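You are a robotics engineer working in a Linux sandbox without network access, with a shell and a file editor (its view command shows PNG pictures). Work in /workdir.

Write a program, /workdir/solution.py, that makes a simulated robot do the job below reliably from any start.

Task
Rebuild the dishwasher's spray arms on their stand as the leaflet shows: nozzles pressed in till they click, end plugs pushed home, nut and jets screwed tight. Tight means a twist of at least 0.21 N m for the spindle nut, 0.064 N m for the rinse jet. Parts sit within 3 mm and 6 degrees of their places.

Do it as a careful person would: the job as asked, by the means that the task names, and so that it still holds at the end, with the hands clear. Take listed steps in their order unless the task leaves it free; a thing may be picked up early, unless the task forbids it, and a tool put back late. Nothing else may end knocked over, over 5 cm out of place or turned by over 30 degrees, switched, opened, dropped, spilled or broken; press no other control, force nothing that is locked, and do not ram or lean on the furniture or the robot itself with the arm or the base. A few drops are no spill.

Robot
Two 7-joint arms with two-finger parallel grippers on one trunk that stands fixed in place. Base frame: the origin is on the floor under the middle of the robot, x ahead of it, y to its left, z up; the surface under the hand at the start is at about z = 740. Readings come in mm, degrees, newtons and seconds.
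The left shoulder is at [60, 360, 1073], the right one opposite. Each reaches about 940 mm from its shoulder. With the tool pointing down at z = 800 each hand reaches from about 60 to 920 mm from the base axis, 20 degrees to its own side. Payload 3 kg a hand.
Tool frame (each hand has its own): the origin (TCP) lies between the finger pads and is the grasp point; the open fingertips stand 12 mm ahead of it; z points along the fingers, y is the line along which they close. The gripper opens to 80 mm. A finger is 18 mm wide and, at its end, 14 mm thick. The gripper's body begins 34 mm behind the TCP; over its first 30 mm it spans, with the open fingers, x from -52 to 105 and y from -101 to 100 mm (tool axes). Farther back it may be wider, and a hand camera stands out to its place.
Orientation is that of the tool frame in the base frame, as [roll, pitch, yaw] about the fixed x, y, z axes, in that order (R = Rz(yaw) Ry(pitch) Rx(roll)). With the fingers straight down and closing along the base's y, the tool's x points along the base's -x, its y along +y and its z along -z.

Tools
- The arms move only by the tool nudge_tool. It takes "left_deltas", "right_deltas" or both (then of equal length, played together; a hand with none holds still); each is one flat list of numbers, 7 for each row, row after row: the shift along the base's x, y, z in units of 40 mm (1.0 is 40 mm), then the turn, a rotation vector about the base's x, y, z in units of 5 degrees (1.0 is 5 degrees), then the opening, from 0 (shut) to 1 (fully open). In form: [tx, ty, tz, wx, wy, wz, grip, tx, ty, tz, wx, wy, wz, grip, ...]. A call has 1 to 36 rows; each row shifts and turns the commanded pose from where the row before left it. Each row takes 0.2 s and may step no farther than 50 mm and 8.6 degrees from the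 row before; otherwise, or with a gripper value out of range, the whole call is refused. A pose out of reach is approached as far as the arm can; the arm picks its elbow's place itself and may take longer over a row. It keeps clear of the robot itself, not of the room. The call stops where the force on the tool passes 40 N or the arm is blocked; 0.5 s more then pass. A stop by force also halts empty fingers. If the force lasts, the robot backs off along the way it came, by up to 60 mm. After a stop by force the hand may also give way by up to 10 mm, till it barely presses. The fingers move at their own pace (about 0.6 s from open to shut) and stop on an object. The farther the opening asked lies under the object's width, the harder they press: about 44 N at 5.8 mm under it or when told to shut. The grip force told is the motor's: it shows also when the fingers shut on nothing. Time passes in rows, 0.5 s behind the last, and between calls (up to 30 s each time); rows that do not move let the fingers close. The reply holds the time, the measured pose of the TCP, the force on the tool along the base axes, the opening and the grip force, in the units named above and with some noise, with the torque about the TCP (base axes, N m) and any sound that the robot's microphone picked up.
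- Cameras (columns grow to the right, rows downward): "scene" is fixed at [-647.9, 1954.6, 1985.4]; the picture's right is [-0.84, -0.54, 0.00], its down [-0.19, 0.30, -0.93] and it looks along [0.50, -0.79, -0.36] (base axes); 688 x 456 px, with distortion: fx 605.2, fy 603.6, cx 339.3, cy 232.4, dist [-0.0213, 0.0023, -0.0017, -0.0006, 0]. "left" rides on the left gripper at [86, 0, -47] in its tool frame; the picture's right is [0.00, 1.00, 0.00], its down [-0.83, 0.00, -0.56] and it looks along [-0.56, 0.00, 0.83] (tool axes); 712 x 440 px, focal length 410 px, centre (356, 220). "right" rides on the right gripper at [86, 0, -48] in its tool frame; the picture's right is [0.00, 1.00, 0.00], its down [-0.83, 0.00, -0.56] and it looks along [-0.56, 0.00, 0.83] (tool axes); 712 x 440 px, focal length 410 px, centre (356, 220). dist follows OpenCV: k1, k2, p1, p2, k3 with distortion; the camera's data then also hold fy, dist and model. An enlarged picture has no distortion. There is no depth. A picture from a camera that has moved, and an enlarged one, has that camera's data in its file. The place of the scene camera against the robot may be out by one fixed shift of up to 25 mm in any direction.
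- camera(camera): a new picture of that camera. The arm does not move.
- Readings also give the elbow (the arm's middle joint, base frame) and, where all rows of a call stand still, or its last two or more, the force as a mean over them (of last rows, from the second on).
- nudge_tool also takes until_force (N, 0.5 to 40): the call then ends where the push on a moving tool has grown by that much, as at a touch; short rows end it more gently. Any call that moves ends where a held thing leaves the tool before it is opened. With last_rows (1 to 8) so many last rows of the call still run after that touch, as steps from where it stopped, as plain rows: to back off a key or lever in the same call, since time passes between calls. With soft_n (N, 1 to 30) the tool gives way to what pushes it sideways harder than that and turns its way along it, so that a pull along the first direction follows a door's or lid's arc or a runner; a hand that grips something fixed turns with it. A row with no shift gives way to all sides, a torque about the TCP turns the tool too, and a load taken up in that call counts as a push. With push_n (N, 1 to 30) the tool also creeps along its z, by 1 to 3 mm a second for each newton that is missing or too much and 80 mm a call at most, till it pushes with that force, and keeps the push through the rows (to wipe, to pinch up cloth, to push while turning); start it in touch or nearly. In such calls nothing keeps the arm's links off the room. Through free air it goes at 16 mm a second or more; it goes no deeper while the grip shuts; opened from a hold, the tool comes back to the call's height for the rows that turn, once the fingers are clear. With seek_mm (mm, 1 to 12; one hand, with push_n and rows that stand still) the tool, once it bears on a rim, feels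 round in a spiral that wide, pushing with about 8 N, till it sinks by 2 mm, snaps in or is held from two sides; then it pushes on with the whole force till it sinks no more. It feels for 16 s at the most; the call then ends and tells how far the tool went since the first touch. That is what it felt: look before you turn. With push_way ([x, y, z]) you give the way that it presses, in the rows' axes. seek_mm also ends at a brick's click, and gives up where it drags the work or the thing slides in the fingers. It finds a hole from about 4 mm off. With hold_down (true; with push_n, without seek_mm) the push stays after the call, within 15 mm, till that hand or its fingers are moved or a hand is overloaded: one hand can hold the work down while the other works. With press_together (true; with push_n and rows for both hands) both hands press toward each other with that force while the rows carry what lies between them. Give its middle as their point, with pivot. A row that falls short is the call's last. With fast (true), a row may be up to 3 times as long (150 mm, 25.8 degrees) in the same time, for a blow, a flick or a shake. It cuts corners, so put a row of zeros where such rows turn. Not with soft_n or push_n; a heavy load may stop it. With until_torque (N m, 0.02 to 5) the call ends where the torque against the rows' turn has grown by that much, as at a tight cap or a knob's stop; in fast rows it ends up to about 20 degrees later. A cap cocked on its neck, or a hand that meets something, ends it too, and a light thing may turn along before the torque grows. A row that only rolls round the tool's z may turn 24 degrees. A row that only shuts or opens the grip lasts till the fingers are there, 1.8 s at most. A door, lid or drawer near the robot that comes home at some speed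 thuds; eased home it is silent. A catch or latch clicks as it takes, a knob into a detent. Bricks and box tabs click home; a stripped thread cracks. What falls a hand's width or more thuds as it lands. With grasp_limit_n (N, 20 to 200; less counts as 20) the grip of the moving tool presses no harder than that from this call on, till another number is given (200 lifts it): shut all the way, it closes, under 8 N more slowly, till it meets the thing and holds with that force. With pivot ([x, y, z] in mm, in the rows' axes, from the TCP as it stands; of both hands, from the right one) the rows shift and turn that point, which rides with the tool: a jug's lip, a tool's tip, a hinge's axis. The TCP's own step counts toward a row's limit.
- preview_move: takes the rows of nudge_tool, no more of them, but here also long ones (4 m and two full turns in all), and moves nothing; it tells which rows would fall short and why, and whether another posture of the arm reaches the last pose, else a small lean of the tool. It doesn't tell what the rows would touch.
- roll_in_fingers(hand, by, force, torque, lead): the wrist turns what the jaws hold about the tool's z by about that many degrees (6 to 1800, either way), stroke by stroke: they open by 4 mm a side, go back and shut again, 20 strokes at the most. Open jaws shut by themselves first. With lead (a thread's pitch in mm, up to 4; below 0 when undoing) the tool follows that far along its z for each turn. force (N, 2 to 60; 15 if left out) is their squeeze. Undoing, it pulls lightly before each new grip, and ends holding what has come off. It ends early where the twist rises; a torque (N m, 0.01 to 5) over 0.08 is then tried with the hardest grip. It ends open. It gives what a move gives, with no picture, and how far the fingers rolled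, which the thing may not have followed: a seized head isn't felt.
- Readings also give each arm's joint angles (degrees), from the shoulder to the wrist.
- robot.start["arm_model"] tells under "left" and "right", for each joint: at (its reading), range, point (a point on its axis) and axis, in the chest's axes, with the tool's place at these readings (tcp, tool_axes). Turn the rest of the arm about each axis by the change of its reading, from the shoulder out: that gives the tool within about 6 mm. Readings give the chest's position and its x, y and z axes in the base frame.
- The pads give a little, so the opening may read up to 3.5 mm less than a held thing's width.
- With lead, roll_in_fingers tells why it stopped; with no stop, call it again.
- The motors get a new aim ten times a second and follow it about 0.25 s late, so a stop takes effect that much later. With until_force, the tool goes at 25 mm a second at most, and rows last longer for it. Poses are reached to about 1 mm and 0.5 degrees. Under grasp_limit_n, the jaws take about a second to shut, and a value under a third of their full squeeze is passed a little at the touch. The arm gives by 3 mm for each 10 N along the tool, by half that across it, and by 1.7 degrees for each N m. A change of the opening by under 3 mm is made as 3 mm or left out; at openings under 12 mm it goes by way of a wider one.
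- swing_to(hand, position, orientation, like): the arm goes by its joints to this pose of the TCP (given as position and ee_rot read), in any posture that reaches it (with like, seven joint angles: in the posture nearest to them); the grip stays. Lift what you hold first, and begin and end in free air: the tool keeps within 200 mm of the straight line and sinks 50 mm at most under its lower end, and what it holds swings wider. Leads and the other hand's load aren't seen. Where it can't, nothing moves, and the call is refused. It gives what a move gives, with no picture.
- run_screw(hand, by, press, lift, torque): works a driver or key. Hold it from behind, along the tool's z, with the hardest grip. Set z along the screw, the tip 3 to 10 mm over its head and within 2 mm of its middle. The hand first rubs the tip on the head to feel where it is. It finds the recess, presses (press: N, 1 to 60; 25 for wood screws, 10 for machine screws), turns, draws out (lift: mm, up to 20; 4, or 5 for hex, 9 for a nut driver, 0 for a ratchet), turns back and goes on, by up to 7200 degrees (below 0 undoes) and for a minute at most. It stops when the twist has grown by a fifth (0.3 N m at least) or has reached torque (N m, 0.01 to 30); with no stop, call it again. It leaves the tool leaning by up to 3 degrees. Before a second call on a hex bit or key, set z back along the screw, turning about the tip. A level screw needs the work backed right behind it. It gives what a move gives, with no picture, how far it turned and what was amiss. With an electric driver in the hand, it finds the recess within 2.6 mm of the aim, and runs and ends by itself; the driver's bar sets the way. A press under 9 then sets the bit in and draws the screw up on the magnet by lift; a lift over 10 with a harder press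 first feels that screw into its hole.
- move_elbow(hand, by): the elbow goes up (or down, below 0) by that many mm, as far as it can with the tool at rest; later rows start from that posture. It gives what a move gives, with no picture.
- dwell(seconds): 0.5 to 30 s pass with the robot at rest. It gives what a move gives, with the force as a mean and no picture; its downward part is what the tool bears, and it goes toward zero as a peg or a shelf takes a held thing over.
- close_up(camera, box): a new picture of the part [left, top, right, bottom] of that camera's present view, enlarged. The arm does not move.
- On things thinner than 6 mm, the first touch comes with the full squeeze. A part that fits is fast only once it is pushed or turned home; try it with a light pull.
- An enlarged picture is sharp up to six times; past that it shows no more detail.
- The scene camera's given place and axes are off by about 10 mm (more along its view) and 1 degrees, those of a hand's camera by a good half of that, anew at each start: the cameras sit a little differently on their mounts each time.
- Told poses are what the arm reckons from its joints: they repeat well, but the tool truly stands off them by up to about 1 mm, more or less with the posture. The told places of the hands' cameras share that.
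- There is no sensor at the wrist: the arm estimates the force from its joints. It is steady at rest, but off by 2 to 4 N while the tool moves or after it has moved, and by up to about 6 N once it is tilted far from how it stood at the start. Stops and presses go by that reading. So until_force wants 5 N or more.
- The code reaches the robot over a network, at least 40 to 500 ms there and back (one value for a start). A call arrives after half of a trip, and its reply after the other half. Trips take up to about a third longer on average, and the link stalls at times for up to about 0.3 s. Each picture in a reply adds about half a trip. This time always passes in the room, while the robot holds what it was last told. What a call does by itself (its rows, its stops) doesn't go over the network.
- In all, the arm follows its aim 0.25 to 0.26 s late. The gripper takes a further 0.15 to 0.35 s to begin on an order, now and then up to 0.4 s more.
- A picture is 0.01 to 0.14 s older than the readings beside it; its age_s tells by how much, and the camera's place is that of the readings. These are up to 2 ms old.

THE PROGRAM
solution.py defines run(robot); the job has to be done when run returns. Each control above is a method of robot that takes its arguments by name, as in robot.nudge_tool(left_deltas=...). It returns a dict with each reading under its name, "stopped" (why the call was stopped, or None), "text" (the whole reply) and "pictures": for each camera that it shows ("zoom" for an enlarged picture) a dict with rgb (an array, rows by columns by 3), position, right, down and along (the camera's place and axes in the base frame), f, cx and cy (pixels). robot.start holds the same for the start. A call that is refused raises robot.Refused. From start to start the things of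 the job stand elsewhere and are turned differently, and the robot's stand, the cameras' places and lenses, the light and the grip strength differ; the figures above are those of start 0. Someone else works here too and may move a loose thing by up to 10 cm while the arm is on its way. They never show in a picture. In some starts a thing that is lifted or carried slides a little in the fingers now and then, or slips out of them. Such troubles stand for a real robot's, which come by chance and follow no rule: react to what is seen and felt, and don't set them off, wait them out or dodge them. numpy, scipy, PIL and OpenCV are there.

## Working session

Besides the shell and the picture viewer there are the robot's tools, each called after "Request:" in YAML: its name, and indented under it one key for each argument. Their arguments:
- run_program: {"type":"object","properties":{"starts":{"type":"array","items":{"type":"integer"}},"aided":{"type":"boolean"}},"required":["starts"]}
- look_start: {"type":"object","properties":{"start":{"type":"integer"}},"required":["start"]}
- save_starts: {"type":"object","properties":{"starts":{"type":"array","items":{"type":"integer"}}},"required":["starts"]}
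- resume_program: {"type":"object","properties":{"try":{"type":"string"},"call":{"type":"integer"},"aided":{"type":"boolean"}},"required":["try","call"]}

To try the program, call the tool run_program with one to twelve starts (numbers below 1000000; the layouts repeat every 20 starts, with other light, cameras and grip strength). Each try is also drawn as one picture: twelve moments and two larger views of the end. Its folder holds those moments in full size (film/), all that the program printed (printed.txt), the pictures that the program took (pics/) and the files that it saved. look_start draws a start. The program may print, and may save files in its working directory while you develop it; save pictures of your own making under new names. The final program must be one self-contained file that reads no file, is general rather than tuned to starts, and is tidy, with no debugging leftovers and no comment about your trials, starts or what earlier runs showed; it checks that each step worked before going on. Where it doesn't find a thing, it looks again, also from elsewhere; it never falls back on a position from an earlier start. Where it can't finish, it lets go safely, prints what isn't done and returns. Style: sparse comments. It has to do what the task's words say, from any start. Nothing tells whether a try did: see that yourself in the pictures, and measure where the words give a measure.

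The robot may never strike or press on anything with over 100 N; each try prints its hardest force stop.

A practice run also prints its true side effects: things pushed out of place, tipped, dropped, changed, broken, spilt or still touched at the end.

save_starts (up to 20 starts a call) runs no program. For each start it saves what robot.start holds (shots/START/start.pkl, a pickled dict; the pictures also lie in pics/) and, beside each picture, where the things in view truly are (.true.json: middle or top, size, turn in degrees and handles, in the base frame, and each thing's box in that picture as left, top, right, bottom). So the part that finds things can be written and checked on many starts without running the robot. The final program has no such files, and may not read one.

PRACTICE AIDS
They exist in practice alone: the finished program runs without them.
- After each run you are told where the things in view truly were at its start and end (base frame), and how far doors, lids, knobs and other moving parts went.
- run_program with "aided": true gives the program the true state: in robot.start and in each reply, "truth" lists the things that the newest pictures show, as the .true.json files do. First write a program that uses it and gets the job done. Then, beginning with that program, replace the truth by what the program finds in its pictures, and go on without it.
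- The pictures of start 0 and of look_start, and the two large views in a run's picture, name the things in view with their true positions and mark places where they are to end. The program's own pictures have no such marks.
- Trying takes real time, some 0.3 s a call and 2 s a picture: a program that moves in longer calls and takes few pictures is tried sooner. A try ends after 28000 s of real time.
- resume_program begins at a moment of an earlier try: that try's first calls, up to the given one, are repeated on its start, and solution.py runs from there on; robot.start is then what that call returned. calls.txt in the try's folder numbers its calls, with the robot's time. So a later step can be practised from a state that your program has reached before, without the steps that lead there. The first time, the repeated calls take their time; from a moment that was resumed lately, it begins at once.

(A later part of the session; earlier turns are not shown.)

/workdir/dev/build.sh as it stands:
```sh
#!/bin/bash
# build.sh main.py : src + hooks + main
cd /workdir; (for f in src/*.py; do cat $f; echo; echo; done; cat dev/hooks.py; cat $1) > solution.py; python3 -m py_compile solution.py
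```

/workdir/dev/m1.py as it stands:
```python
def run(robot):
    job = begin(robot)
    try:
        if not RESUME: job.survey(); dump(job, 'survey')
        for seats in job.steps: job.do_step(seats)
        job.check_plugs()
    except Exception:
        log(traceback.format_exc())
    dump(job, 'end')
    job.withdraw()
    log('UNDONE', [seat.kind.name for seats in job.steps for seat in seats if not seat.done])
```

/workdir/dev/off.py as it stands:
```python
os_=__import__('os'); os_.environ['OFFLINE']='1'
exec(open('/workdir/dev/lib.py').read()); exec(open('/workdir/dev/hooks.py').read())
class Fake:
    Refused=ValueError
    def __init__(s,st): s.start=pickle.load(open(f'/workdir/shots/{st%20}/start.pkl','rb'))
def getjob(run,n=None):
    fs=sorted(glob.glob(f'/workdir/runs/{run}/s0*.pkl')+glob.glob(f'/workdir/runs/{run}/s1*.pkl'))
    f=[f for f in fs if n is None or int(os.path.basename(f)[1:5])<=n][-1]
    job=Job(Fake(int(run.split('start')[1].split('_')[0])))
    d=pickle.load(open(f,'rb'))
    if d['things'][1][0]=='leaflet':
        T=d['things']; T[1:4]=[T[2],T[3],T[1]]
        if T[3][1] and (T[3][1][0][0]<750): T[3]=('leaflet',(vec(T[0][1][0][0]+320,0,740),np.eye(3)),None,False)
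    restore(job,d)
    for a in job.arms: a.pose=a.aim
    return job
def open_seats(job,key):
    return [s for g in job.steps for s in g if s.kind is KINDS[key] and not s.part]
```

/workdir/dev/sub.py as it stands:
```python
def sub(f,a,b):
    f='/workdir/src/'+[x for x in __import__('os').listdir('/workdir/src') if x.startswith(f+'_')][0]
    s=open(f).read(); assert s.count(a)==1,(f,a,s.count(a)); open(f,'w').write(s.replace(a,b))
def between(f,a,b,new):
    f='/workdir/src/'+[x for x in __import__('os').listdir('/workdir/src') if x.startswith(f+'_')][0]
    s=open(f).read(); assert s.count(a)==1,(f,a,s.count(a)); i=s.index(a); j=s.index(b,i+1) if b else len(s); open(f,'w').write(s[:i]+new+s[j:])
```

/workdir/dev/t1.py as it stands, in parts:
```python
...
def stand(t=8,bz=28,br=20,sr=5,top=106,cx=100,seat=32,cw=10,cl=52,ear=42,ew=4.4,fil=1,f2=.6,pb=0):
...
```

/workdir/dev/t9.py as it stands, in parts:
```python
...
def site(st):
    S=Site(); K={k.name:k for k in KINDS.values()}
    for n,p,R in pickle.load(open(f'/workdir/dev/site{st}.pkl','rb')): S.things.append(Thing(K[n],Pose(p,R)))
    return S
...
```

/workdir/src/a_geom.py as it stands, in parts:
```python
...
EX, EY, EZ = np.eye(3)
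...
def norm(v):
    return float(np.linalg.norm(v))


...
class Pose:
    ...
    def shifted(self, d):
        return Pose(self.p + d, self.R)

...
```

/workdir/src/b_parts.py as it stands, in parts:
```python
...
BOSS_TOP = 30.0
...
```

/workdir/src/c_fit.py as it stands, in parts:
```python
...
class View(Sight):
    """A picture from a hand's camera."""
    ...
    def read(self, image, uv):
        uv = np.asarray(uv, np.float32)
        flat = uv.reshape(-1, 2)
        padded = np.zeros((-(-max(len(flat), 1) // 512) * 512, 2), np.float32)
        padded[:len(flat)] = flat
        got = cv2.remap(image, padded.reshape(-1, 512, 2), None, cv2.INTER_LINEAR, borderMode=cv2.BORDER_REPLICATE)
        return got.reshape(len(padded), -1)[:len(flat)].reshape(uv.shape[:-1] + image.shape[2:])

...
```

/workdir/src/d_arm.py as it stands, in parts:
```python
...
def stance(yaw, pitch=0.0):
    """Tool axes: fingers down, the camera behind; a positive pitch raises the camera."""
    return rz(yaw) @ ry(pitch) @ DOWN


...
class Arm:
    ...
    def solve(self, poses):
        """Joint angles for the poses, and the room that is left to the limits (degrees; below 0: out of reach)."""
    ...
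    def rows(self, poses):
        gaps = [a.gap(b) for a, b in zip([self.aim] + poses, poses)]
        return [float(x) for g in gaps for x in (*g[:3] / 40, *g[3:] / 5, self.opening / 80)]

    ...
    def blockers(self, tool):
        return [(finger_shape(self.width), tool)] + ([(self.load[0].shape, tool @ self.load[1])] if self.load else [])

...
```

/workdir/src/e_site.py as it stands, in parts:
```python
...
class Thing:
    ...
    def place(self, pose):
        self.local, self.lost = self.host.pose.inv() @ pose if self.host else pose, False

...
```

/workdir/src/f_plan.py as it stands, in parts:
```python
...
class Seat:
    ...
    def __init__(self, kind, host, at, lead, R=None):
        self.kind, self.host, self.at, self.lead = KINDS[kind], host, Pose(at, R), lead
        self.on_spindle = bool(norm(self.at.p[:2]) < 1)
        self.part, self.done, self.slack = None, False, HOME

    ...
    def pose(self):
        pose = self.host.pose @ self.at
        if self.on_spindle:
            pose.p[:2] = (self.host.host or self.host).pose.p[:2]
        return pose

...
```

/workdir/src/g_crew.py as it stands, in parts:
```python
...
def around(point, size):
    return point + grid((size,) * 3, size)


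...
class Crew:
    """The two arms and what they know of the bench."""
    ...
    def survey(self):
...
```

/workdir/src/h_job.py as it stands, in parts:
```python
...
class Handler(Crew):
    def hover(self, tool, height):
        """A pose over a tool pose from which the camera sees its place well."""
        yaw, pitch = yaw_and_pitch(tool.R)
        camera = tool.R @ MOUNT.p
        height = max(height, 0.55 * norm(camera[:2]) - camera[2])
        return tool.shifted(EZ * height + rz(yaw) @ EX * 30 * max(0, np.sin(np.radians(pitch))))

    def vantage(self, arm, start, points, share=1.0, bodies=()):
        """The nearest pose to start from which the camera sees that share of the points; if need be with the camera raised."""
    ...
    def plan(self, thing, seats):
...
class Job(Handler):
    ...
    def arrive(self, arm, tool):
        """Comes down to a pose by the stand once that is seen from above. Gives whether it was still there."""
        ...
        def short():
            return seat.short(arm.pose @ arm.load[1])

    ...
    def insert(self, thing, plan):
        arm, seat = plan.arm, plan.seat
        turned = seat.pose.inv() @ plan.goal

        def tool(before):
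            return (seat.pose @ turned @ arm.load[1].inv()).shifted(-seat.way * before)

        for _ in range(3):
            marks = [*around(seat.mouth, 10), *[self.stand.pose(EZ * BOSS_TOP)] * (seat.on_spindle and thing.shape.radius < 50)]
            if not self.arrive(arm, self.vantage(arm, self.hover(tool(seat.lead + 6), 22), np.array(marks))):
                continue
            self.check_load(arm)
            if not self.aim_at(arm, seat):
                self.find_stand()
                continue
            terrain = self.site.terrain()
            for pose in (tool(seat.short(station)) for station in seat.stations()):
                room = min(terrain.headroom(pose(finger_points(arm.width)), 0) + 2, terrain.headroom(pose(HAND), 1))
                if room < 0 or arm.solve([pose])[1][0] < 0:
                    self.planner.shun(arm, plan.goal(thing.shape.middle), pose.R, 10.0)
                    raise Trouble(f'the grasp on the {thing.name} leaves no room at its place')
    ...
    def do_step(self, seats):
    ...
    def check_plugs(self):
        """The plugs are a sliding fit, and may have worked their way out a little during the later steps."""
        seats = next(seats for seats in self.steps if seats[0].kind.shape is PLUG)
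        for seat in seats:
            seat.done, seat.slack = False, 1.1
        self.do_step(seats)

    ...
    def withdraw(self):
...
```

Request:
run_program:
  starts: [23,44,34,29,32,33,42,43,45,46,47,50]
  aided: true

```text
start 23: the program ran to its end; ended at 167 s after 68 calls; force stops 0; side effects: none; picture: runs/037_start23/film.png
truly, at the start (base frame, mm): spray arm stand middle [484.0, 77.0, 793.0], turned 81.0 degrees; bearing bush middle [418.0, -165.0, 769.0], turned -99.0 degrees; steel wash arm middle [530.0, 418.0, 774.0], turned 1.0 degrees; square coupling middle [412.0, -232.0, 775.0], turned -99.0 degrees; steel rinse arm middle [510.0, -315.0, 768.0], turned -99.0 degrees; thrust ring middle [482.0, -176.0, 764.0], turned -99.0 degrees; arm end plug middle [591.0, 305.0, 775.0], turned -93.0 degrees; arm end plug middle [659.0, 306.0, 775.0], turned -93.0 degrees; spindle nut middle [562.0, -250.0, 768.0], turned -99.0 degrees; blue wash nozzle middle [421.0, 347.0, 763.0], turned -89.0 degrees; blue wash nozzle middle [518.0, 477.0, 748.0], turned -22.0 degrees; blue wash nozzle middle [476.0, 288.0, 763.0], turned -89.0 degrees; blue wash nozzle middle [531.0, 288.0, 763.0], turned -89.0 degrees; red wash nozzle middle [421.0, 287.0, 763.0], turned -89.0 degrees; red wash nozzle middle [362.0, 345.0, 748.0], turned -132.0 degrees; rinse jet middle [650.0, -204.0, 765.0], turned -99.0 degrees
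truly, at the end (base frame, mm): spray arm stand middle [484.0, 77.0, 793.0], turned 81.0 degrees; bearing bush middle [418.0, -166.0, 769.0], turned -99.0 degrees; steel wash arm middle [530.0, 418.0, 774.0], turned 1.0 degrees; square coupling middle [412.0, -232.0, 775.0], turned -99.0 degrees; steel rinse arm middle [510.0, -315.0, 768.0], turned -99.0 degrees; thrust ring middle [482.0, -176.0, 764.0], turned -99.0 degrees; arm end plug middle [591.0, 305.0, 775.0], turned -93.0 degrees; arm end plug middle [659.0, 306.0, 775.0], turned -93.0 degrees; spindle nut middle [562.0, -250.0, 768.0], turned -99.0 degrees; blue wash nozzle middle [421.0, 347.0, 763.0], turned -89.0 degrees; blue wash nozzle middle [518.0, 477.0, 748.0], turned -22.0 degrees; blue wash nozzle middle [476.0, 288.0, 763.0], turned -89.0 degrees; blue wash nozzle middle [531.0, 288.0, 763.0], turned -89.0 degrees; red wash nozzle middle [421.0, 287.0, 763.0], turned -89.0 degrees; red wash nozzle middle [362.0, 345.0, 748.0], turned -132.0 degrees; rinse jet middle [650.0, -204.0, 765.0], turned -99.0 degrees

start 44: the program ran to its end; ended at 169 s after 66 calls; force stops 0; side effects: none; picture: runs/037_start44/film.png
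truly, at the start (base frame, mm): spray arm stand middle [635.0, 44.0, 793.0], turned 10.0 degrees; bearing bush middle [487.0, -214.0, 769.0], turned -99.0 degrees; steel wash arm middle [583.0, 375.0, 774.0], turned 0.0 degrees; square coupling middle [482.0, -281.0, 775.0], turned -99.0 degrees; steel rinse arm middle [581.0, -363.0, 768.0], turned -99.0 degrees; thrust ring middle [552.0, -224.0, 764.0], turned -99.0 degrees; arm end plug middle [643.0, 261.0, 775.0], turned -93.0 degrees; arm end plug middle [711.0, 262.0, 775.0], turned -93.0 degrees; spindle nut middle [631.0, -297.0, 768.0], turned -99.0 degrees; blue wash nozzle middle [473.0, 305.0, 763.0], turned -90.0 degrees; blue wash nozzle middle [499.0, 168.0, 748.0], turned -43.0 degrees; blue wash nozzle middle [528.0, 245.0, 763.0], turned -90.0 degrees; blue wash nozzle middle [543.0, 424.0, 748.0], turned 59.0 degrees; red wash nozzle middle [414.0, 234.0, 748.0], turned -142.0 degrees; red wash nozzle middle [583.0, 305.0, 763.0], turned -90.0 degrees; rinse jet middle [720.0, -250.0, 765.0], turned -99.0 degrees
truly, at the end (base frame, mm): spray arm stand middle [635.0, 44.0, 793.0], turned 10.0 degrees; bearing bush middle [487.0, -214.0, 769.0], turned -97.0 degrees; steel wash arm middle [583.0, 375.0, 774.0], turned 0.0 degrees; square coupling middle [482.0, -281.0, 775.0], turned -99.0 degrees; steel rinse arm middle [581.0, -363.0, 768.0], turned -99.0 degrees; thrust ring middle [552.0, -224.0, 764.0], turned -99.0 degrees; arm end plug middle [643.0, 261.0, 775.0], turned -93.0 degrees; arm end plug middle [711.0, 262.0, 775.0], turned -93.0 degrees; spindle nut middle [631.0, -297.0, 768.0], turned -99.0 degrees; blue wash nozzle middle [473.0, 305.0, 763.0], turned -90.0 degrees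; blue wash nozzle middle [499.0, 168.0, 748.0], turned -43.0 degrees; blue wash nozzle middle [528.0, 245.0, 763.0], turned -90.0 degrees; blue wash nozzle middle [543.0, 424.0, 748.0], turned 59.0 degrees; red wash nozzle middle [414.0, 234.0, 748.0], turned -142.0 degrees; red wash nozzle middle [583.0, 305.0, 763.0], turned -90.0 degrees

start 34: the program ran to its end; ended at 152 s after 66 calls; force stops 0; side effects: none; picture: runs/037_start34/film.png
truly, at the start (base frame, mm): spray arm stand middle [638.0, 28.0, 793.0], turned -78.0 degrees; bearing bush middle [523.0, -276.0, 769.0], turned -77.0 degrees; steel wash arm middle [650.0, 401.0, 774.0], turned -5.0 degrees; square coupling middle [544.0, -340.0, 775.0], turned -77.0 degrees; steel rinse arm middle [666.0, -378.0, 768.0], turned -77.0 degrees; thrust ring middle [586.0, -260.0, 764.0], turned -77.0 degrees; arm end plug middle [699.0, 283.0, 775.0], turned -98.0 degrees; arm end plug middle [767.0, 277.0, 775.0], turned -98.0 degrees; spindle nut middle [688.0, -298.0, 768.0], turned -77.0 degrees; blue wash nozzle middle [534.0, 341.0, 763.0], turned -95.0 degrees; blue wash nozzle middle [589.0, 337.0, 763.0], turned -95.0 degrees; blue wash nozzle middle [583.0, 277.0, 763.0], turned -95.0 degrees; blue wash nozzle middle [638.0, 272.0, 763.0], turned -95.0 degrees; red wash nozzle middle [543.0, 213.0, 748.0], turned -46.0 degrees; red wash nozzle middle [644.0, 332.0, 763.0], turned -95.0 degrees; rinse jet middle [752.0, -221.0, 765.0], turned -77.0 degrees
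truly, at the end (base frame, mm): spray arm stand middle [638.0, 28.0, 793.0], turned -78.0 degrees; bearing bush middle [523.0, -276.0, 769.0], turned -77.0 degrees; steel wash arm middle [650.0, 401.0, 774.0], turned -5.0 degrees; thrust ring middle [586.0, -260.0, 764.0], turned -77.0 degrees; spindle nut middle [688.0, -298.0, 768.0], turned -77.0 degrees; blue wash nozzle middle [534.0, 341.0, 763.0], turned -95.0 degrees; blue wash nozzle middle [589.0, 337.0, 763.0], turned -95.0 degrees; blue wash nozzle middle [583.0, 277.0, 763.0], turned -95.0 degrees; blue wash nozzle middle [638.0, 272.0, 763.0], turned -95.0 degrees; red wash nozzle middle [543.0, 213.0, 748.0], turned -46.0 degrees

start 29: the program ran to its end; ended at 170 s after 63 calls; force stops 0; side effects: none; picture: runs/037_start29/film.png
truly, at the start (base frame, mm): spray arm stand middle [603.0, -69.0, 793.0], turned -118.0 degrees; bearing bush middle [477.0, -357.0, 769.0], turned -93.0 degrees; steel wash arm middle [595.0, 325.0, 774.0], turned 0.0 degrees; square coupling middle [479.0, -425.0, 775.0], turned -93.0 degrees; steel rinse arm middle [586.0, -496.0, 768.0], turned -93.0 degrees; thrust ring middle [542.0, -361.0, 764.0], turned -93.0 degrees; arm end plug middle [655.0, 211.0, 775.0], turned -94.0 degrees; arm end plug middle [723.0, 211.0, 775.0], turned -94.0 degrees; spindle nut middle [629.0, -425.0, 768.0], turned -93.0 degrees; blue wash nozzle middle [449.0, 126.0, 748.0], turned -9.0 degrees; blue wash nozzle middle [533.0, 127.0, 748.0], turned -165.0 degrees; blue wash nozzle middle [582.0, 126.0, 748.0], turned -76.0 degrees; blue wash nozzle middle [425.0, 279.0, 748.0], turned 4.0 degrees; red wash nozzle middle [485.0, 195.0, 763.0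], turned -90.0 degrees; red wash nozzle middle [595.0, 255.0, 763.0], turned -90.0 degrees; rinse jet middle [712.0, -369.0, 765.0], turned -93.0 degrees
truly, at the end (base frame, mm): spray arm stand middle [603.0, -69.0, 793.0], turned -118.0 degrees; bearing bush middle [477.0, -358.0, 769.0], turned -95.0 degrees; steel wash arm middle [595.0, 325.0, 774.0], turned 0.0 degrees; square coupling middle [479.0, -425.0, 775.0], turned -93.0 degrees; steel rinse arm middle [586.0, -496.0, 768.0], turned -93.0 degrees; thrust ring middle [542.0, -361.0, 764.0], turned -93.0 degrees; spindle nut middle [629.0, -425.0, 768.0], turned -93.0 degrees; blue wash nozzle middle [449.0, 126.0, 748.0], turned -9.0 degrees; blue wash nozzle middle [533.0, 127.0, 748.0], turned -165.0 degrees; blue wash nozzle middle [582.0, 126.0, 748.0], turned -76.0 degrees; blue wash nozzle middle [425.0, 279.0, 748.0], turned 4.0 degrees; red wash nozzle middle [485.0, 195.0, 763.0], turned -90.0 degrees; rinse jet middle [709.0, -429.0, 765.0], turned -93.0 degrees

start 32: the program ran to its end; ended at 178 s after 67 calls; force stops 0; side effects: none; picture: runs/037_start32/film.png
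truly, at the start (base frame, mm): spray arm stand middle [515.0, -7.0, 793.0], turned -38.0 degrees; bearing bush middle [404.0, -323.0, 769.0], turned -73.0 degrees; steel wash arm middle [545.0, 375.0, 774.0], turned 0.0 degrees; square coupling middle [428.0, -386.0, 775.0], turned -73.0 degrees; steel rinse arm middle [553.0, -417.0, 768.0], turned -73.0 degrees; thrust ring middle [467.0, -304.0, 764.0], turned -73.0 degrees; arm end plug middle [605.0, 261.0, 775.0], turned -94.0 degrees; arm end plug middle [673.0, 261.0, 775.0], turned -94.0 degrees; spindle nut middle [570.0, -336.0, 768.0], turned -73.0 degrees; blue wash nozzle middle [483.0, 425.0, 748.0], turned 176.0 degrees; red wash nozzle middle [372.0, 294.0, 748.0], turned 23.0 degrees; rinse jet middle [629.0, -255.0, 765.0], turned -73.0 degrees; rinse jet middle [647.0, -313.0, 765.0], turned -73.0 degrees; grey draining board middle [530.0, -342.0, 750.0], turned -73.0 degrees; grey nozzle board middle [545.0, 300.0, 750.0], turned -90.0 degrees; spray arm leaflet middle [836.0, -110.0, 873.0], turned -92.0 degrees
truly, at the end (base frame, mm): spray arm stand middle [515.0, -7.0, 793.0], turned -38.0 degrees; bearing bush middle [405.0, -323.0, 769.0], turned -74.0 degrees; steel wash arm middle [545.0, 375.0, 774.0], turned 0.0 degrees; square coupling middle [428.0, -386.0, 775.0], turned -73.0 degrees; steel rinse arm middle [553.0, -417.0, 768.0], turned -73.0 degrees; thrust ring middle [467.0, -304.0, 764.0], turned -73.0 degrees; arm end plug middle [605.0, 261.0, 775.0], turned -94.0 degrees; arm end plug middle [673.0, 261.0, 775.0], turned -94.0 degrees; spindle nut middle [570.0, -336.0, 768.0], turned -73.0 degrees; blue wash nozzle middle [483.0, 425.0, 748.0], turned 176.0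 degrees; blue wash nozzle middle [510.0, 172.0, 748.0], turned 84.0 degrees; red wash nozzle middle [372.0, 294.0, 748.0], turned 23.0 degrees

start 33: the program ran to its end; ended at 195 s after 88 calls; force stops 0; side effects: none; picture: runs/037_start33/film.png
truly, at the start (base frame, mm): spray arm stand middle [605.0, 5.0, 793.0], turned 175.0 degrees; bearing bush middle [530.0, -231.0, 769.0], turned -100.0 degrees; steel wash arm middle [632.0, 319.0, 774.0], turned -4.0 degrees; square coupling middle [523.0, -298.0, 775.0], turned -100.0 degrees; steel rinse arm middle [620.0, -382.0, 768.0], turned -100.0 degrees; thrust ring middle [594.0, -243.0, 764.0], turned -100.0 degrees; arm end plug middle [685.0, 202.0, 775.0], turned -97.0 degrees; arm end plug middle [752.0, 198.0, 775.0], turned -97.0 degrees; spindle nut middle [672.0, -317.0, 768.0], turned -100.0 degrees; blue wash nozzle middle [502.0, 129.0, 748.0], turned -17.0 degrees; blue wash nozzle middle [667.0, 120.0, 748.0], turned -73.0 degrees; blue wash nozzle middle [569.0, 193.0, 763.0], turned -94.0 degrees; blue wash nozzle middle [596.0, 123.0, 748.0], turned -104.0 degrees; red wash nozzle middle [514.0, 196.0, 763.0], turned -94.0 degrees; red wash nozzle middle [462.0, 234.0, 748.0], turned -175.0 degrees; rinse jet middle [761.0, -272.0, 765.0], turned -100.0 degrees
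truly, at the end (base frame, mm): spray arm stand middle [605.0, 5.0, 793.0], turned 175.0 degrees; bearing bush middle [529.0, -231.0, 769.0], turned -100.0 degrees; steel wash arm middle [632.0, 319.0, 774.0], turned -4.0 degrees; square coupling middle [523.0, -298.0, 775.0], turned -100.0 degrees; steel rinse arm middle [620.0, -382.0, 768.0], turned -100.0 degrees; thrust ring middle [594.0, -243.0, 764.0], turned -100.0 degrees; arm end plug middle [685.0, 202.0, 775.0], turned -97.0 degrees; arm end plug middle [752.0, 198.0, 775.0], turned -97.0 degrees; spindle nut middle [672.0, -317.0, 768.0], turned -100.0 degrees; blue wash nozzle middle [502.0, 129.0, 748.0], turned -17.0 degrees; blue wash nozzle middle [667.0, 120.0, 748.0], turned -73.0 degrees; blue wash nozzle middle [569.0, 193.0, 763.0], turned -94.0 degrees; blue wash nozzle middle [596.0, 123.0, 748.0], turned -104.0 degrees; red wash nozzle middle [514.0, 196.0, 763.0], turned -94.0 degrees; red wash nozzle middle [462.0, 234.0, 748.0], turned -175.0 degrees

start 42: the program ran to its end; ended at 158 s after 69 calls; force stops 0; side effects: none; picture: runs/037_start42/film.png
truly, at the start (base frame, mm): spray arm stand middle [674.0, -88.0, 793.0], turned 174.0 degrees; bearing bush middle [506.0, -348.0, 769.0], turned -73.0 degrees; steel wash arm middle [682.0, 374.0, 774.0], turned -5.0 degrees; square coupling middle [530.0, -411.0, 775.0], turned -73.0 degrees; steel rinse arm middle [655.0, -442.0, 768.0], turned -73.0 degrees; thrust ring middle [568.0, -329.0, 764.0], turned -73.0 degrees; arm end plug middle [731.0, 255.0, 775.0], turned -99.0 degrees; arm end plug middle [799.0, 249.0, 775.0], turned -99.0 degrees; spindle nut middle [671.0, -360.0, 768.0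], turned -73.0 degrees; blue wash nozzle middle [473.0, 195.0, 748.0], turned -34.0 degrees; blue wash nozzle middle [500.0, 165.0, 748.0], turned 176.0 degrees; blue wash nozzle middle [561.0, 255.0, 763.0], turned 164.0 degrees; blue wash nozzle middle [670.0, 245.0, 763.0], turned -95.0 degrees; red wash nozzle middle [547.0, 122.0, 748.0], turned -167.0 degrees; red wash nozzle middle [676.0, 304.0, 763.0], turned -95.0 degrees; rinse jet middle [730.0, -279.0, 765.0], turned -73.0 degrees
truly, at the end (base frame, mm): spray arm stand middle [674.0, -88.0, 793.0], turned 174.0 degrees; bearing bush middle [505.0, -349.0, 769.0], turned -73.0 degrees; steel wash arm middle [682.0, 374.0, 774.0], turned -5.0 degrees; square coupling middle [530.0, -411.0, 775.0], turned -73.0 degrees; steel rinse arm middle [655.0, -442.0, 768.0], turned -73.0 degrees; thrust ring middle [568.0, -329.0, 764.0], turned -73.0 degrees; arm end plug middle [731.0, 255.0, 775.0], turned -99.0 degrees; arm end plug middle [799.0, 249.0, 775.0], turned -99.0 degrees; spindle nut middle [671.0, -360.0, 768.0], turned -73.0 degrees; blue wash nozzle middle [473.0, 195.0, 748.0], turned -34.0 degrees; blue wash nozzle middle [500.0, 165.0, 748.0], turned 176.0 degrees; blue wash nozzle middle [561.0, 255.0, 763.0], turned 164.0 degrees; blue wash nozzle middle [670.0, 245.0, 763.0], turned -95.0 degrees; red wash nozzle middle [547.0, 122.0, 748.0], turned -167.0 degrees; red wash nozzle middle [676.0, 304.0, 763.0], turned -95.0 degrees; rinse jet middle [730.0, -279.0, 765.0], turned -73.0 degrees

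start 43: the program ran to its end; ended at 168 s after 64 calls; force stops 0; side effects: none; picture: runs/037_start43/film.png
truly, at the start (base frame, mm): spray arm stand middle [484.0, 77.0, 793.0], turned 81.0 degrees; bearing bush middle [418.0, -165.0, 769.0], turned -99.0 degrees; steel wash arm middle [530.0, 418.0, 774.0], turned 1.0 degrees; square coupling middle [412.0, -232.0, 775.0], turned -99.0 degrees; steel rinse arm middle [510.0, -315.0, 768.0], turned -99.0 degrees; thrust ring middle [482.0, -176.0, 764.0], turned -99.0 degrees; arm end plug middle [591.0, 305.0, 775.0], turned -93.0 degrees; arm end plug middle [659.0, 306.0, 775.0], turned -93.0 degrees; spindle nut middle [562.0, -250.0, 768.0], turned -99.0 degrees; blue wash nozzle middle [421.0, 347.0, 763.0], turned -89.0 degrees; blue wash nozzle middle [518.0, 477.0, 748.0], turned -22.0 degrees; blue wash nozzle middle [476.0, 288.0, 763.0], turned -89.0 degrees; blue wash nozzle middle [531.0, 288.0, 763.0], turned -89.0 degrees; red wash nozzle middle [421.0, 287.0, 763.0], turned -89.0 degrees; red wash nozzle middle [362.0, 345.0, 748.0], turned -132.0 degrees; rinse jet middle [650.0, -204.0, 765.0], turned -99.0 degrees
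truly, at the end (base frame, mm): spray arm stand middle [484.0, 77.0, 793.0], turned 81.0 degrees; bearing bush middle [418.0, -165.0, 769.0], turned -98.0 degrees; steel wash arm middle [530.0, 418.0, 774.0], turned 1.0 degrees; square coupling middle [412.0, -232.0, 775.0], turned -99.0 degrees; steel rinse arm middle [510.0, -315.0, 768.0], turned -99.0 degrees; thrust ring middle [482.0, -176.0, 764.0], turned -99.0 degrees; arm end plug middle [591.0, 305.0, 775.0], turned -93.0 degrees; arm end plug middle [659.0, 306.0, 775.0], turned -93.0 degrees; spindle nut middle [562.0, -250.0, 768.0], turned -99.0 degrees; blue wash nozzle middle [421.0, 347.0, 763.0], turned -89.0 degrees; blue wash nozzle middle [518.0, 477.0, 748.0], turned -22.0 degrees; blue wash nozzle middle [476.0, 288.0, 763.0], turned -89.0 degrees; blue wash nozzle middle [531.0, 288.0, 763.0], turned -89.0 degrees; red wash nozzle middle [421.0, 287.0, 763.0], turned -89.0 degrees; red wash nozzle middle [362.0, 345.0, 748.0], turned -132.0 degrees; rinse jet middle [650.0, -204.0, 765.0], turned -99.0 degrees

start 45: the program ran to its end; ended at 159 s after 66 calls; force stops 0; side effects: none; picture: runs/037_start45/film.png
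truly, at the start (base frame, mm): spray arm stand middle [685.0, -92.0, 793.0], turned -111.0 degrees; bearing bush middle [541.0, -321.0, 769.0], turned -99.0 degrees; steel wash arm middle [656.0, 303.0, 774.0], turned -3.0 degrees; square coupling middle [535.0, -388.0, 775.0], turned -99.0 degrees; steel rinse arm middle [634.0, -470.0, 768.0], turned -99.0 degrees; thrust ring middle [605.0, -331.0, 764.0], turned -99.0 degrees; arm end plug middle [711.0, 186.0, 775.0], turned -96.0 degrees; arm end plug middle [779.0, 183.0, 775.0], turned -96.0 degrees; spindle nut middle [685.0, -404.0, 768.0], turned -99.0 degrees; blue wash nozzle middle [543.0, 238.0, 763.0], turned -93.0 degrees; blue wash nozzle middle [598.0, 235.0, 763.0], turned -93.0 degrees; blue wash nozzle middle [505.0, 110.0, 748.0], turned 146.0 degrees; blue wash nozzle middle [650.0, 173.0, 763.0], turned -93.0 degrees; red wash nozzle middle [474.0, 227.0, 748.0], turned 75.0 degrees; red wash nozzle middle [619.0, 376.0, 748.0], turned 27.0 degrees; rinse jet middle [773.0, -358.0, 765.0], turned -99.0 degrees
truly, at the end (base frame, mm): spray arm stand middle [685.0, -92.0, 793.0], turned -111.0 degrees; bearing bush middle [541.0, -320.0, 769.0], turned -99.0 degrees; steel wash arm middle [656.0, 303.0, 774.0], turned -3.0 degrees; square coupling middle [535.0, -388.0, 775.0], turned -99.0 degrees; steel rinse arm middle [634.0, -470.0, 768.0], turned -99.0 degrees; thrust ring middle [605.0, -331.0, 764.0], turned -99.0 degrees; arm end plug middle [711.0, 186.0, 775.0], turned -96.0 degrees; arm end plug middle [779.0, 183.0, 775.0], turned -96.0 degrees; spindle nut middle [685.0, -404.0, 768.0], turned -99.0 degrees; blue wash nozzle middle [543.0, 238.0, 763.0], turned -93.0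 degrees; blue wash nozzle middle [598.0, 235.0, 763.0], turned -93.0 degrees; blue wash nozzle middle [505.0, 110.0, 748.0], turned 146.0 degrees; blue wash nozzle middle [650.0, 173.0, 763.0], turned -93.0 degrees; red wash nozzle middle [474.0, 227.0, 748.0], turned 75.0 degrees; red wash nozzle middle [619.0, 376.0, 748.0], turned 27.0 degrees; rinse jet middle [773.0, -358.0, 765.0], turned -99.0 degrees

start 46: the program ran to its end; ended at 182 s after 66 calls; force stops 0; side effects: none; picture: runs/037_start46/film.png
truly, at the start (base frame, mm): spray arm stand middle [595.0, -25.0, 793.0], turned 9.0 degrees; bearing bush middle [460.0, -265.0, 769.0], turned -84.0 degrees; steel wash arm middle [577.0, 450.0, 774.0], turned -3.0 degrees; square coupling middle [472.0, -331.0, 775.0], turned -84.0 degrees; steel rinse arm middle [588.0, -386.0, 768.0], turned -84.0 degrees; thrust ring middle [525.0, -259.0, 764.0], turned -84.0 degrees; arm end plug middle [631.0, 333.0, 775.0], turned -96.0 degrees; arm end plug middle [699.0, 330.0, 775.0], turned -96.0 degrees; spindle nut middle [621.0, -309.0, 768.0], turned -84.0 degrees; blue wash nozzle middle [464.0, 386.0, 763.0], turned -93.0 degrees; blue wash nozzle middle [519.0, 383.0, 763.0], turned -93.0 degrees; blue wash nozzle middle [516.0, 323.0, 763.0], turned -93.0 degrees; blue wash nozzle middle [571.0, 320.0, 763.0], turned -93.0 degrees; red wash nozzle middle [461.0, 326.0, 763.0], turned -93.0 degrees; red wash nozzle middle [402.0, 362.0, 748.0], turned 37.0 degrees; rinse jet middle [694.0, -241.0, 765.0], turned -84.0 degrees
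truly, at the end (base frame, mm): spray arm stand middle [595.0, -25.0, 793.0], turned 9.0 degrees; bearing bush middle [461.0, -265.0, 769.0], turned -85.0 degrees; steel wash arm middle [577.0, 450.0, 774.0], turned -3.0 degrees; square coupling middle [472.0, -331.0, 775.0], turned -84.0 degrees; steel rinse arm middle [588.0, -386.0, 768.0], turned -84.0 degrees; thrust ring middle [525.0, -259.0, 764.0], turned -84.0 degrees; arm end plug middle [631.0, 333.0, 775.0], turned -96.0 degrees; arm end plug middle [699.0, 330.0, 775.0], turned -96.0 degrees; spindle nut middle [621.0, -309.0, 768.0], turned -84.0 degrees; blue wash nozzle middle [464.0, 386.0, 763.0], turned -93.0 degrees; blue wash nozzle middle [519.0, 383.0, 763.0], turned -93.0 degrees; blue wash nozzle middle [516.0, 323.0, 763.0], turned -93.0 degrees; blue wash nozzle middle [571.0, 320.0, 763.0], turned -93.0 degrees; red wash nozzle middle [461.0, 326.0, 763.0], turned -93.0 degrees; red wash nozzle middle [402.0, 362.0, 748.0], turned 37.0 degrees; rinse jet middle [694.0, -241.0, 765.0], turned -84.0 degrees

start 47: the program ran to its end; ended at 163 s after 63 calls; force stops 0; side effects: none; picture: runs/037_start47/film.png
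truly, at the start (base frame, mm): spray arm stand middle [582.0, -94.0, 793.0], turned -13.0 degrees; bearing bush middle [498.0, -260.0, 769.0], turned -88.0 degrees; steel wash arm middle [595.0, 375.0, 774.0], turned 0.0 degrees; square coupling middle [506.0, -327.0, 775.0], turned -88.0 degrees; steel rinse arm middle [618.0, -389.0, 768.0], turned -88.0 degrees; thrust ring middle [563.0, -258.0, 764.0], turned -88.0 degrees; arm end plug middle [655.0, 261.0, 775.0], turned -94.0 degrees; arm end plug middle [723.0, 261.0, 775.0], turned -94.0 degrees; spindle nut middle [655.0, -315.0, 768.0], turned -88.0 degrees; blue wash nozzle middle [425.0, 312.0, 748.0], turned -60.0 degrees; blue wash nozzle middle [600.0, 172.0, 748.0], turned 50.0 degrees; blue wash nozzle middle [540.0, 245.0, 763.0], turned -90.0 degrees; blue wash nozzle middle [595.0, 245.0, 763.0], turned -90.0 degrees; red wash nozzle middle [500.0, 176.0, 748.0], turned -70.0 degrees; red wash nozzle middle [595.0, 305.0, 763.0], turned -90.0 degrees; rinse jet middle [733.0, -252.0, 765.0], turned -88.0 degrees
truly, at the end (base frame, mm): spray arm stand middle [582.0, -94.0, 793.0], turned -13.0 degrees; bearing bush middle [498.0, -260.0, 769.0], turned -88.0 degrees; steel wash arm middle [595.0, 375.0, 774.0], turned 0.0 degrees; square coupling middle [506.0, -327.0, 775.0], turned -88.0 degrees; steel rinse arm middle [618.0, -389.0, 768.0], turned -88.0 degrees; thrust ring middle [563.0, -258.0, 764.0], turned -88.0 degrees; arm end plug middle [723.0, 261.0, 775.0], turned -94.0 degrees; spindle nut middle [655.0, -315.0, 768.0], turned -88.0 degrees; blue wash nozzle middle [425.0, 312.0, 748.0], turned -60.0 degrees; blue wash nozzle middle [600.0, 172.0, 748.0], turned 50.0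 degrees; blue wash nozzle middle [540.0, 245.0, 763.0], turned -90.0 degrees; blue wash nozzle middle [595.0, 245.0, 763.0], turned -90.0 degrees; red wash nozzle middle [595.0, 305.0, 763.0], turned -90.0 degrees

start 50: the program ran to its end; ended at 156 s after 67 calls; force stops 0; side effects: none; picture: runs/037_start50/film.png
truly, at the start (base frame, mm): spray arm stand middle [550.0, 97.0, 793.0], turned 52.0 degrees; bearing bush middle [469.0, -130.0, 769.0], turned -100.0 degrees; steel wash arm middle [592.0, 517.0, 774.0], turned -6.0 degrees; square coupling middle [462.0, -197.0, 775.0], turned -100.0 degrees; steel rinse arm middle [560.0, -280.0, 768.0], turned -100.0 degrees; thrust ring middle [533.0, -141.0, 764.0], turned -100.0 degrees; arm end plug middle [641.0, 398.0, 775.0], turned -100.0 degrees; arm end plug middle [708.0, 391.0, 775.0], turned -100.0 degrees; spindle nut middle [611.0, -215.0, 768.0], turned -100.0 degrees; blue wash nozzle middle [460.0, 317.0, 748.0], turned 128.0 degrees; blue wash nozzle middle [442.0, 273.0, 748.0], turned -167.0 degrees; blue wash nozzle middle [525.0, 394.0, 763.0], turned -96.0 degrees; blue wash nozzle middle [600.0, 319.0, 750.0], turned -177.0 degrees; red wash nozzle middle [499.0, 578.0, 748.0], turned 30.0 degrees; red wash nozzle middle [585.0, 448.0, 763.0], turned -96.0 degrees; rinse jet middle [700.0, -169.0, 765.0], turned -100.0 degrees
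truly, at the end (base frame, mm): spray arm stand middle [550.0, 97.0, 793.0], turned 52.0 degrees; bearing bush middle [469.0, -130.0, 769.0], turned -98.0 degrees; steel wash arm middle [592.0, 517.0, 774.0], turned -6.0 degrees; square coupling middle [462.0, -197.0, 775.0], turned -100.0 degrees; steel rinse arm middle [560.0, -280.0, 768.0], turned -100.0 degrees; thrust ring middle [533.0, -141.0, 764.0], turned -100.0 degrees; arm end plug middle [641.0, 398.0, 775.0], turned -100.0 degrees; arm end plug middle [708.0, 391.0, 775.0], turned -100.0 degrees; spindle nut middle [611.0, -215.0, 768.0], turned -100.0 degrees; blue wash nozzle middle [460.0, 317.0, 748.0], turned 128.0 degrees; blue wash nozzle middle [442.0, 273.0, 748.0], turned -167.0 degrees; blue wash nozzle middle [525.0, 394.0, 763.0], turned -96.0 degrees; blue wash nozzle middle [600.0, 319.0, 750.0], turned -177.0 degrees; red wash nozzle middle [499.0, 578.0, 748.0], turned 30.0 degrees; red wash nozzle middle [585.0, 448.0, 763.0], turned -96.0 degrees; rinse jet middle [690.0, -228.0, 765.0], turned -100.0 degrees
```

```bash
cd /workdir; grep -a -A16 Traceback runs/037_start50/log.txt | tail -12; grep -n "^def swing" -A8 src/a_geom.py
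```

```text
    self.fit_one([seat for seat in seats if not seat.part])
    ~~~~~~~~~~~~^^^^^^^^^^^^^^^^^^^^^^^^^^^^^^^^^^^^^^^^^^^
  File "solution.py", line 2175, in fit_one
    self.insert(thing, plan)
    ~~~~~~~~~~~^^^^^^^^^^^^^
  File "solution.py", line 1912, in insert
    marks = [*around(seat.mouth, 10), *[self.stand.pose(EZ * BOSS_TOP)] * (seat.on_spindle and thing.shape.radius < 50)]
                                       ~~~~~~~~~~~~~~~~~~~~~~~~~~~~~~~~~^~~~~~~~~~~~~~~~~~~~~~~~~~~~~~~~~~~~~~~~~~~~~~~
TypeError: can't multiply sequence by non-int of type 'numpy.bool'

[58 131s]   . nudge_tool {'right_deltas': 2} [472.7, -131.6, 791.4] [-179.7, -37.9, 157.1] F[0.3, 1.7, -3.0] T[0.13, 0.13, -0.01] w17.3 g39.9 q[16, 31, 5, 121, 26, 60, 24] head pan, tilt: [10.9, 48.5]
[59 136s]   . nudge_tool {'right_deltas': 24} [472.4, -131.8, 980.7] [-179.7, -37.9, 157.1] F[0.3, 2.1, -2.4] T[0.02, 0.11, 0.14] w17.3 g40.0 q[14, 10, 5, 120, 24, 81, 32] head pan, tilt: [10.9, 48.5]
61:def swing(a, b):
62-    """The smallest rotation that takes direction a to b."""
63-    axis = np.cross(a, b)
64-    if norm(axis) < 1e-9:
65-        axis = np.cross(a, EX if abs(unit(a)[0]) < 0.9 else EY)
66-    return turn(unit(axis) * angle(a, b))
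67-
68-
69-class Pose:
```

```bash
cd /workdir; python3 - <<'E'
exec(open('/workdir/dev/sub.py').read())
sub('h',"""        for _ in range(3):
            marks = [*around(seat.mouth, 10), *[self.stand.pose(EZ * BOSS_TOP)] * (seat.on_spindle and thing.shape.radius < 50)]
            if not self.arrive(arm, self.vantage(arm, self.hover(tool(seat.lead + 6), 22), np.array(marks))):
""","""        for _ in range(3):
            marks = around(seat.mouth, 10)
            if seat.on_spindle and thing.shape.radius < 50:
                marks = np.vstack([marks, self.stand.pose(EZ * BOSS_TOP)])
            if not self.arrive(arm, self.vantage(arm, self.hover(tool(seat.lead + 6), 22), marks)):
""")
sub('f',"self.on_spindle = bool(norm(self.at.p[:2]) < 1)","self.on_spindle = norm(self.at.p[:2]) < 1")
E
rm -rf runs/037_*; dev/build.sh dev/m1.py; diff -u /tmp/src_bak8/h_job.py src/h_job.py | grep "^[+-]" | cut -c1-170
cat > dev/smoke.py <<'E'
# smoke test: a kinematic fake robot with blank pictures; vision is stubbed to say "as believed"
exec(open('/workdir/dev/off.py').read())
import random
run=sys.argv[1]; random.seed(int(sys.argv[2]) if len(sys.argv)>2 else 0); P=float(os.environ.get('P',0))
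n=int(os.path.basename(glob.glob(f'/workdir/runs/{run}/s0*survey.pkl')[0])[1:5]); job=getjob(run,n)
V=os.environ.get('V')
def log(*a):
    if V or a[0] in('TROUBLE',): print(*a)
dump=truth=lambda *a:None
def play(self,poses,**o):
    self.rows(poses); self.aim=self.pose=poses[-1]; self.joints=self.solve([self.pose])[0][0]
    if self.opening>0: self.width=self.opening
    elif self.width>0 and not self.load: self.width=CUR.get('w',0)
    if 'until_force' in o and self.load and CUR.get('seat'):
        s=CUR['seat']; short=s.short(self.pose@self.load[1]); stop=0 if random.random()>P else random.uniform(0,s.lead)
        if short<stop:
            self.aim=self.pose=self.pose.shifted(s.way*(short-stop)); self.clicked=stop==0; return 'touch'
Arm.play=play; Arm.can=lambda s,p:True
def unwind(s): s.aim=s.pose=Pose((620,s.sign*280,1060),stance(0))
Arm.unwind=unwind; Arm.lift_elbow=lambda s:None; Arm.twist=lambda s,by,t,l:t
def look(s,points=None):
    v=View(dict(rgb=np.full((440,712,3),100,np.uint8),f=410,cx=356,cy=220),s.pose,s.mount,s.blockers(s.pose),np.zeros(3)); v.n=0; return v
Arm.look=look
CUR={}
_grip=Handler.grip
def grip(s,thing,plan): CUR['w']=plan.width; CUR['seat']=None; _grip(s,thing,plan); CUR['w']=0
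Handler.grip=grip
_drive=Job.drive
def drive(s,arm,seat): CUR['seat']=seat; r=_drive(s,arm,seat); CUR['seat']=None; return r
Job.drive=drive
fit=lambda views,shape,pose,*a,**k:(pose,0.8 if random.random()>P else 0.2)
home_in=lambda views,shape,pose,*a,**k:pose
tint=lambda *a:1.0
slide=lambda views,shape,pose,offsets,yaws=(0,),*a:np.zeros((len(yaws),len(offsets)))
def search(s,thing,views=()): thing.lost=False
Crew.search=search
for t in job.site.things:
    if t.lost and t.pose is None: t.place(Pose((420+30*random.random(),140+200*random.random(),740))@t.kind.rests[1])
t0=time.time()
try:
    for seats in job.steps: job.do_step(seats); print(seats[0].kind.name,round(time.time()-t0),flush=True)
    job.check_plugs()
except Trouble as t: print('STOP',t)
job.withdraw(); print([s.done for g in job.steps for s in g])
E
timeout 550 python3 dev/smoke.py 035_start26 2>&1 | tail -30
```

```text
--- /tmp/src_bak8/h_job.py	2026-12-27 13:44:23.850116671 +0000
+++ src/h_job.py	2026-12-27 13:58:40.489052271 +0000
-    def find_under(self, arm, thing):
+    def find_under(self, arm, thing, wide):
-        wide = arm.look()
-                self.sight(thing, [arm.look(around(thing.middle, thing.shape.radius))], 6)
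+                self.sight(thing, [arm.look(around(thing.middle, thing.shape.radius))], 7)
+    def look_across(self, thing):
+        """A lying plug rests on its head or is tipped onto its tongue, which shows from the side."""
+        arm = self.nearest_arm(thing.middle)
+        arm.opening = 80.0
+        return self.find_under(arm, thing, self.gaze(arm, thing.middle, arm.sideways(thing.pose), -15, 170))
+
-            if self.find_under(arm, thing) and angle(before.R[2], thing.pose.R[2]) < 5 and norm(before.gap(thing.pose)) < 20:
+            if self.find_under(arm, thing, arm.look()) and angle(before.R[2], thing.pose.R[2]) < 5 and norm(before.gap(thing.pose)) < 20:
-        arm.came_from, arm.other_holds = tool, [arm.load[1] @ plan.start.inv() @ pose for pose in thing.kind.rockings(plan.start)[1:]]
+        arm.came_from = tool
-            bench = tool.R @ ry(yaw_and_pitch(arm.came_from.R)[1]).T
-            found += [measure(home_in([view], shape, tool @ other, (5, 0, 0), 0.8, 0, bodies, bench), 0.08) for other in arm.other_holds]
-HOME = 2.2
-
-
-                advance(1, 6, 1.2)
+                if advance(1, 6, 1.2) and 5 < short() < 14:
+                    advance(1, 10, 1.0)
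-                if short() < 2.5:
-                    return touched or short() > -8.5
+                if short() < 14:
+                    return short() < 3.5 and (touched or short() > -8.5)
-                if short() < 1.8 - min(spare, 0):
+                if short() < 3.2 - min(spare, 0):
-            if not self.arrive(arm, self.vantage(arm, self.hover(tool(seat.lead + 6), 22), around(seat.mouth, 10))):
+            marks = around(seat.mouth, 10)
+            if seat.on_spindle and thing.shape.radius < 50:
+                marks = np.vstack([marks, self.stand.pose(EZ * BOSS_TOP)])
+            if not self.arrive(arm, self.vantage(arm, self.hover(tool(seat.lead + 6), 22), marks)):
-        seat.done = self.confirm(arm, seat) < (3.5 if thing.shape is PLUG else HOME) and fast
+        seat.done = thing.shape is not PLUG and self.confirm(arm, seat) < HOME and fast
-        found = [measure(guess(home, np.arange(-1.5, 1.6, 0.5))[1], 0.6, 1, 0),
-                 measure(guess(home, np.arange(2, min(seat.lead, max(felt, 0) + 6) + 2, 0.5))[1], 0.6, 1, doubt)]
+        if shape is PLUG:
+            found = [measure(seat.drooping(short), 0.8, 1, doubt * short / 10) for short in np.arange(0, 11, 1.5)]
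+        else:
+            found = [measure(guess(home, np.arange(-1.5, 1.6, 0.5))[1], 0.6, 1, 0),
+                     measure(guess(home, np.arange(2, min(seat.lead, max(felt, 0) + 6) + 2, 0.5))[1], 0.6, 1, doubt)]
-        (_, merit, pose), leaning = best, found.index(best) > 1
+        (_, merit, pose), leaning = best, thing.kind.stem and found.index(best) > 1
-        if merit < SURE:
+        if merit < SURE + 0.06 * (shape is PLUG):
-        thing.place(pose if leaning else Pose(home.p - way * short * (short > HOME), rz(home.gap(pose)[5]) @ home.R))
+        thing.place(pose if leaning or shape is PLUG else Pose(home.p - way * short * (short > HOME), rz(home.gap(pose)[5]) @ home.R))
-        """Takes hold of a part that is in its seat but not yet home, sets it upright and brings it there."""
+        """Takes hold of a part that is in its seat but not yet home, straightens it and brings it there."""
-        if seat.kind.stem and seat.lean > 2:
+        if seat.lean > 2:
-            upright = Pose(seat.pose.p + EZ * seat.short(part), swing(part.R[:, 2], EZ) @ part.R)
-            arm.fly(straight(arm.aim, upright @ arm.load[1].inv(), 1, 3))
+            aligned = Pose(seat.pose.p - seat.way * seat.short(part), swing(part.R[:, 2], seat.pose.R[:, 2]) @ part.R)
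+            arm.fly(straight(arm.aim, aligned @ arm.load[1].inv(), 1, 3))
-            self.look_at(arm, seat, wrap(heading(seat.pose.R[:, 1]) - arm.bearing(seat.pose.p), 180))
-            seat.done = self.confirm(arm, seat) < (0.8 if shape is PLUG else HOME)
+            self.look_at(arm, seat, arm.sideways(seat.pose))
+            seat.done = self.confirm(arm, seat) < seat.slack
+            seat.slack = min(seat.slack + 0.4, HOME)
+        if len(thing.kind.rockings(thing.pose)) > 1 and not self.look_across(thing):
+            return
-            seat.done = False
+            seat.done, seat.slack = False, 1.1
bearing bush 4
wash arm 7
blue nozzle 33
red nozzle 50
end plug 79
square coupling 84
rinse arm 87
thrust ring 90
spindle nut 99
rinse jet 106
[True, True, True, True, True, True, True, True, True, True, True, True, True, True, True, True]
```

```bash
cd /workdir; (P=0.2 timeout 500 python3 dev/smoke.py 035_start38 1 2>&1 | tail -22 > /tmp/s1.txt) & P=0.3 timeout 500 python3 dev/smoke.py 035_start35 2 2>&1 | tail -22; wait; cat /tmp/s1.txt
```

```text
bearing bush 12
wash arm 17
TROUBLE the blue nozzle did not click
TROUBLE the blue nozzle did not click
TROUBLE the blue nozzle did not click
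TROUBLE the blue nozzle did not click
TROUBLE the blue nozzle did not click
TROUBLE the blue nozzle did not click
TROUBLE the blue nozzle did not click
TROUBLE the blue nozzle did not click
TROUBLE the blue nozzle did not click
blue nozzle 164
red nozzle 199
end plug 249
TROUBLE the square coupling did not go on
square coupling 257
rinse arm 261
thrust ring 263
spindle nut 271
rinse jet 279
[True, True, True, True, True, True, True, True, True, True, True, True, True, True, True, True]
bearing bush 8
wash arm 14
blue nozzle 67
red nozzle 109
end plug 176
square coupling 186
rinse arm 192
thrust ring 198
spindle nut 214
rinse jet 231
TROUBLE the end plug did not go home
[True, True, True, True, True, True, True, True, True, True, True, True, True, True, True, True]
```

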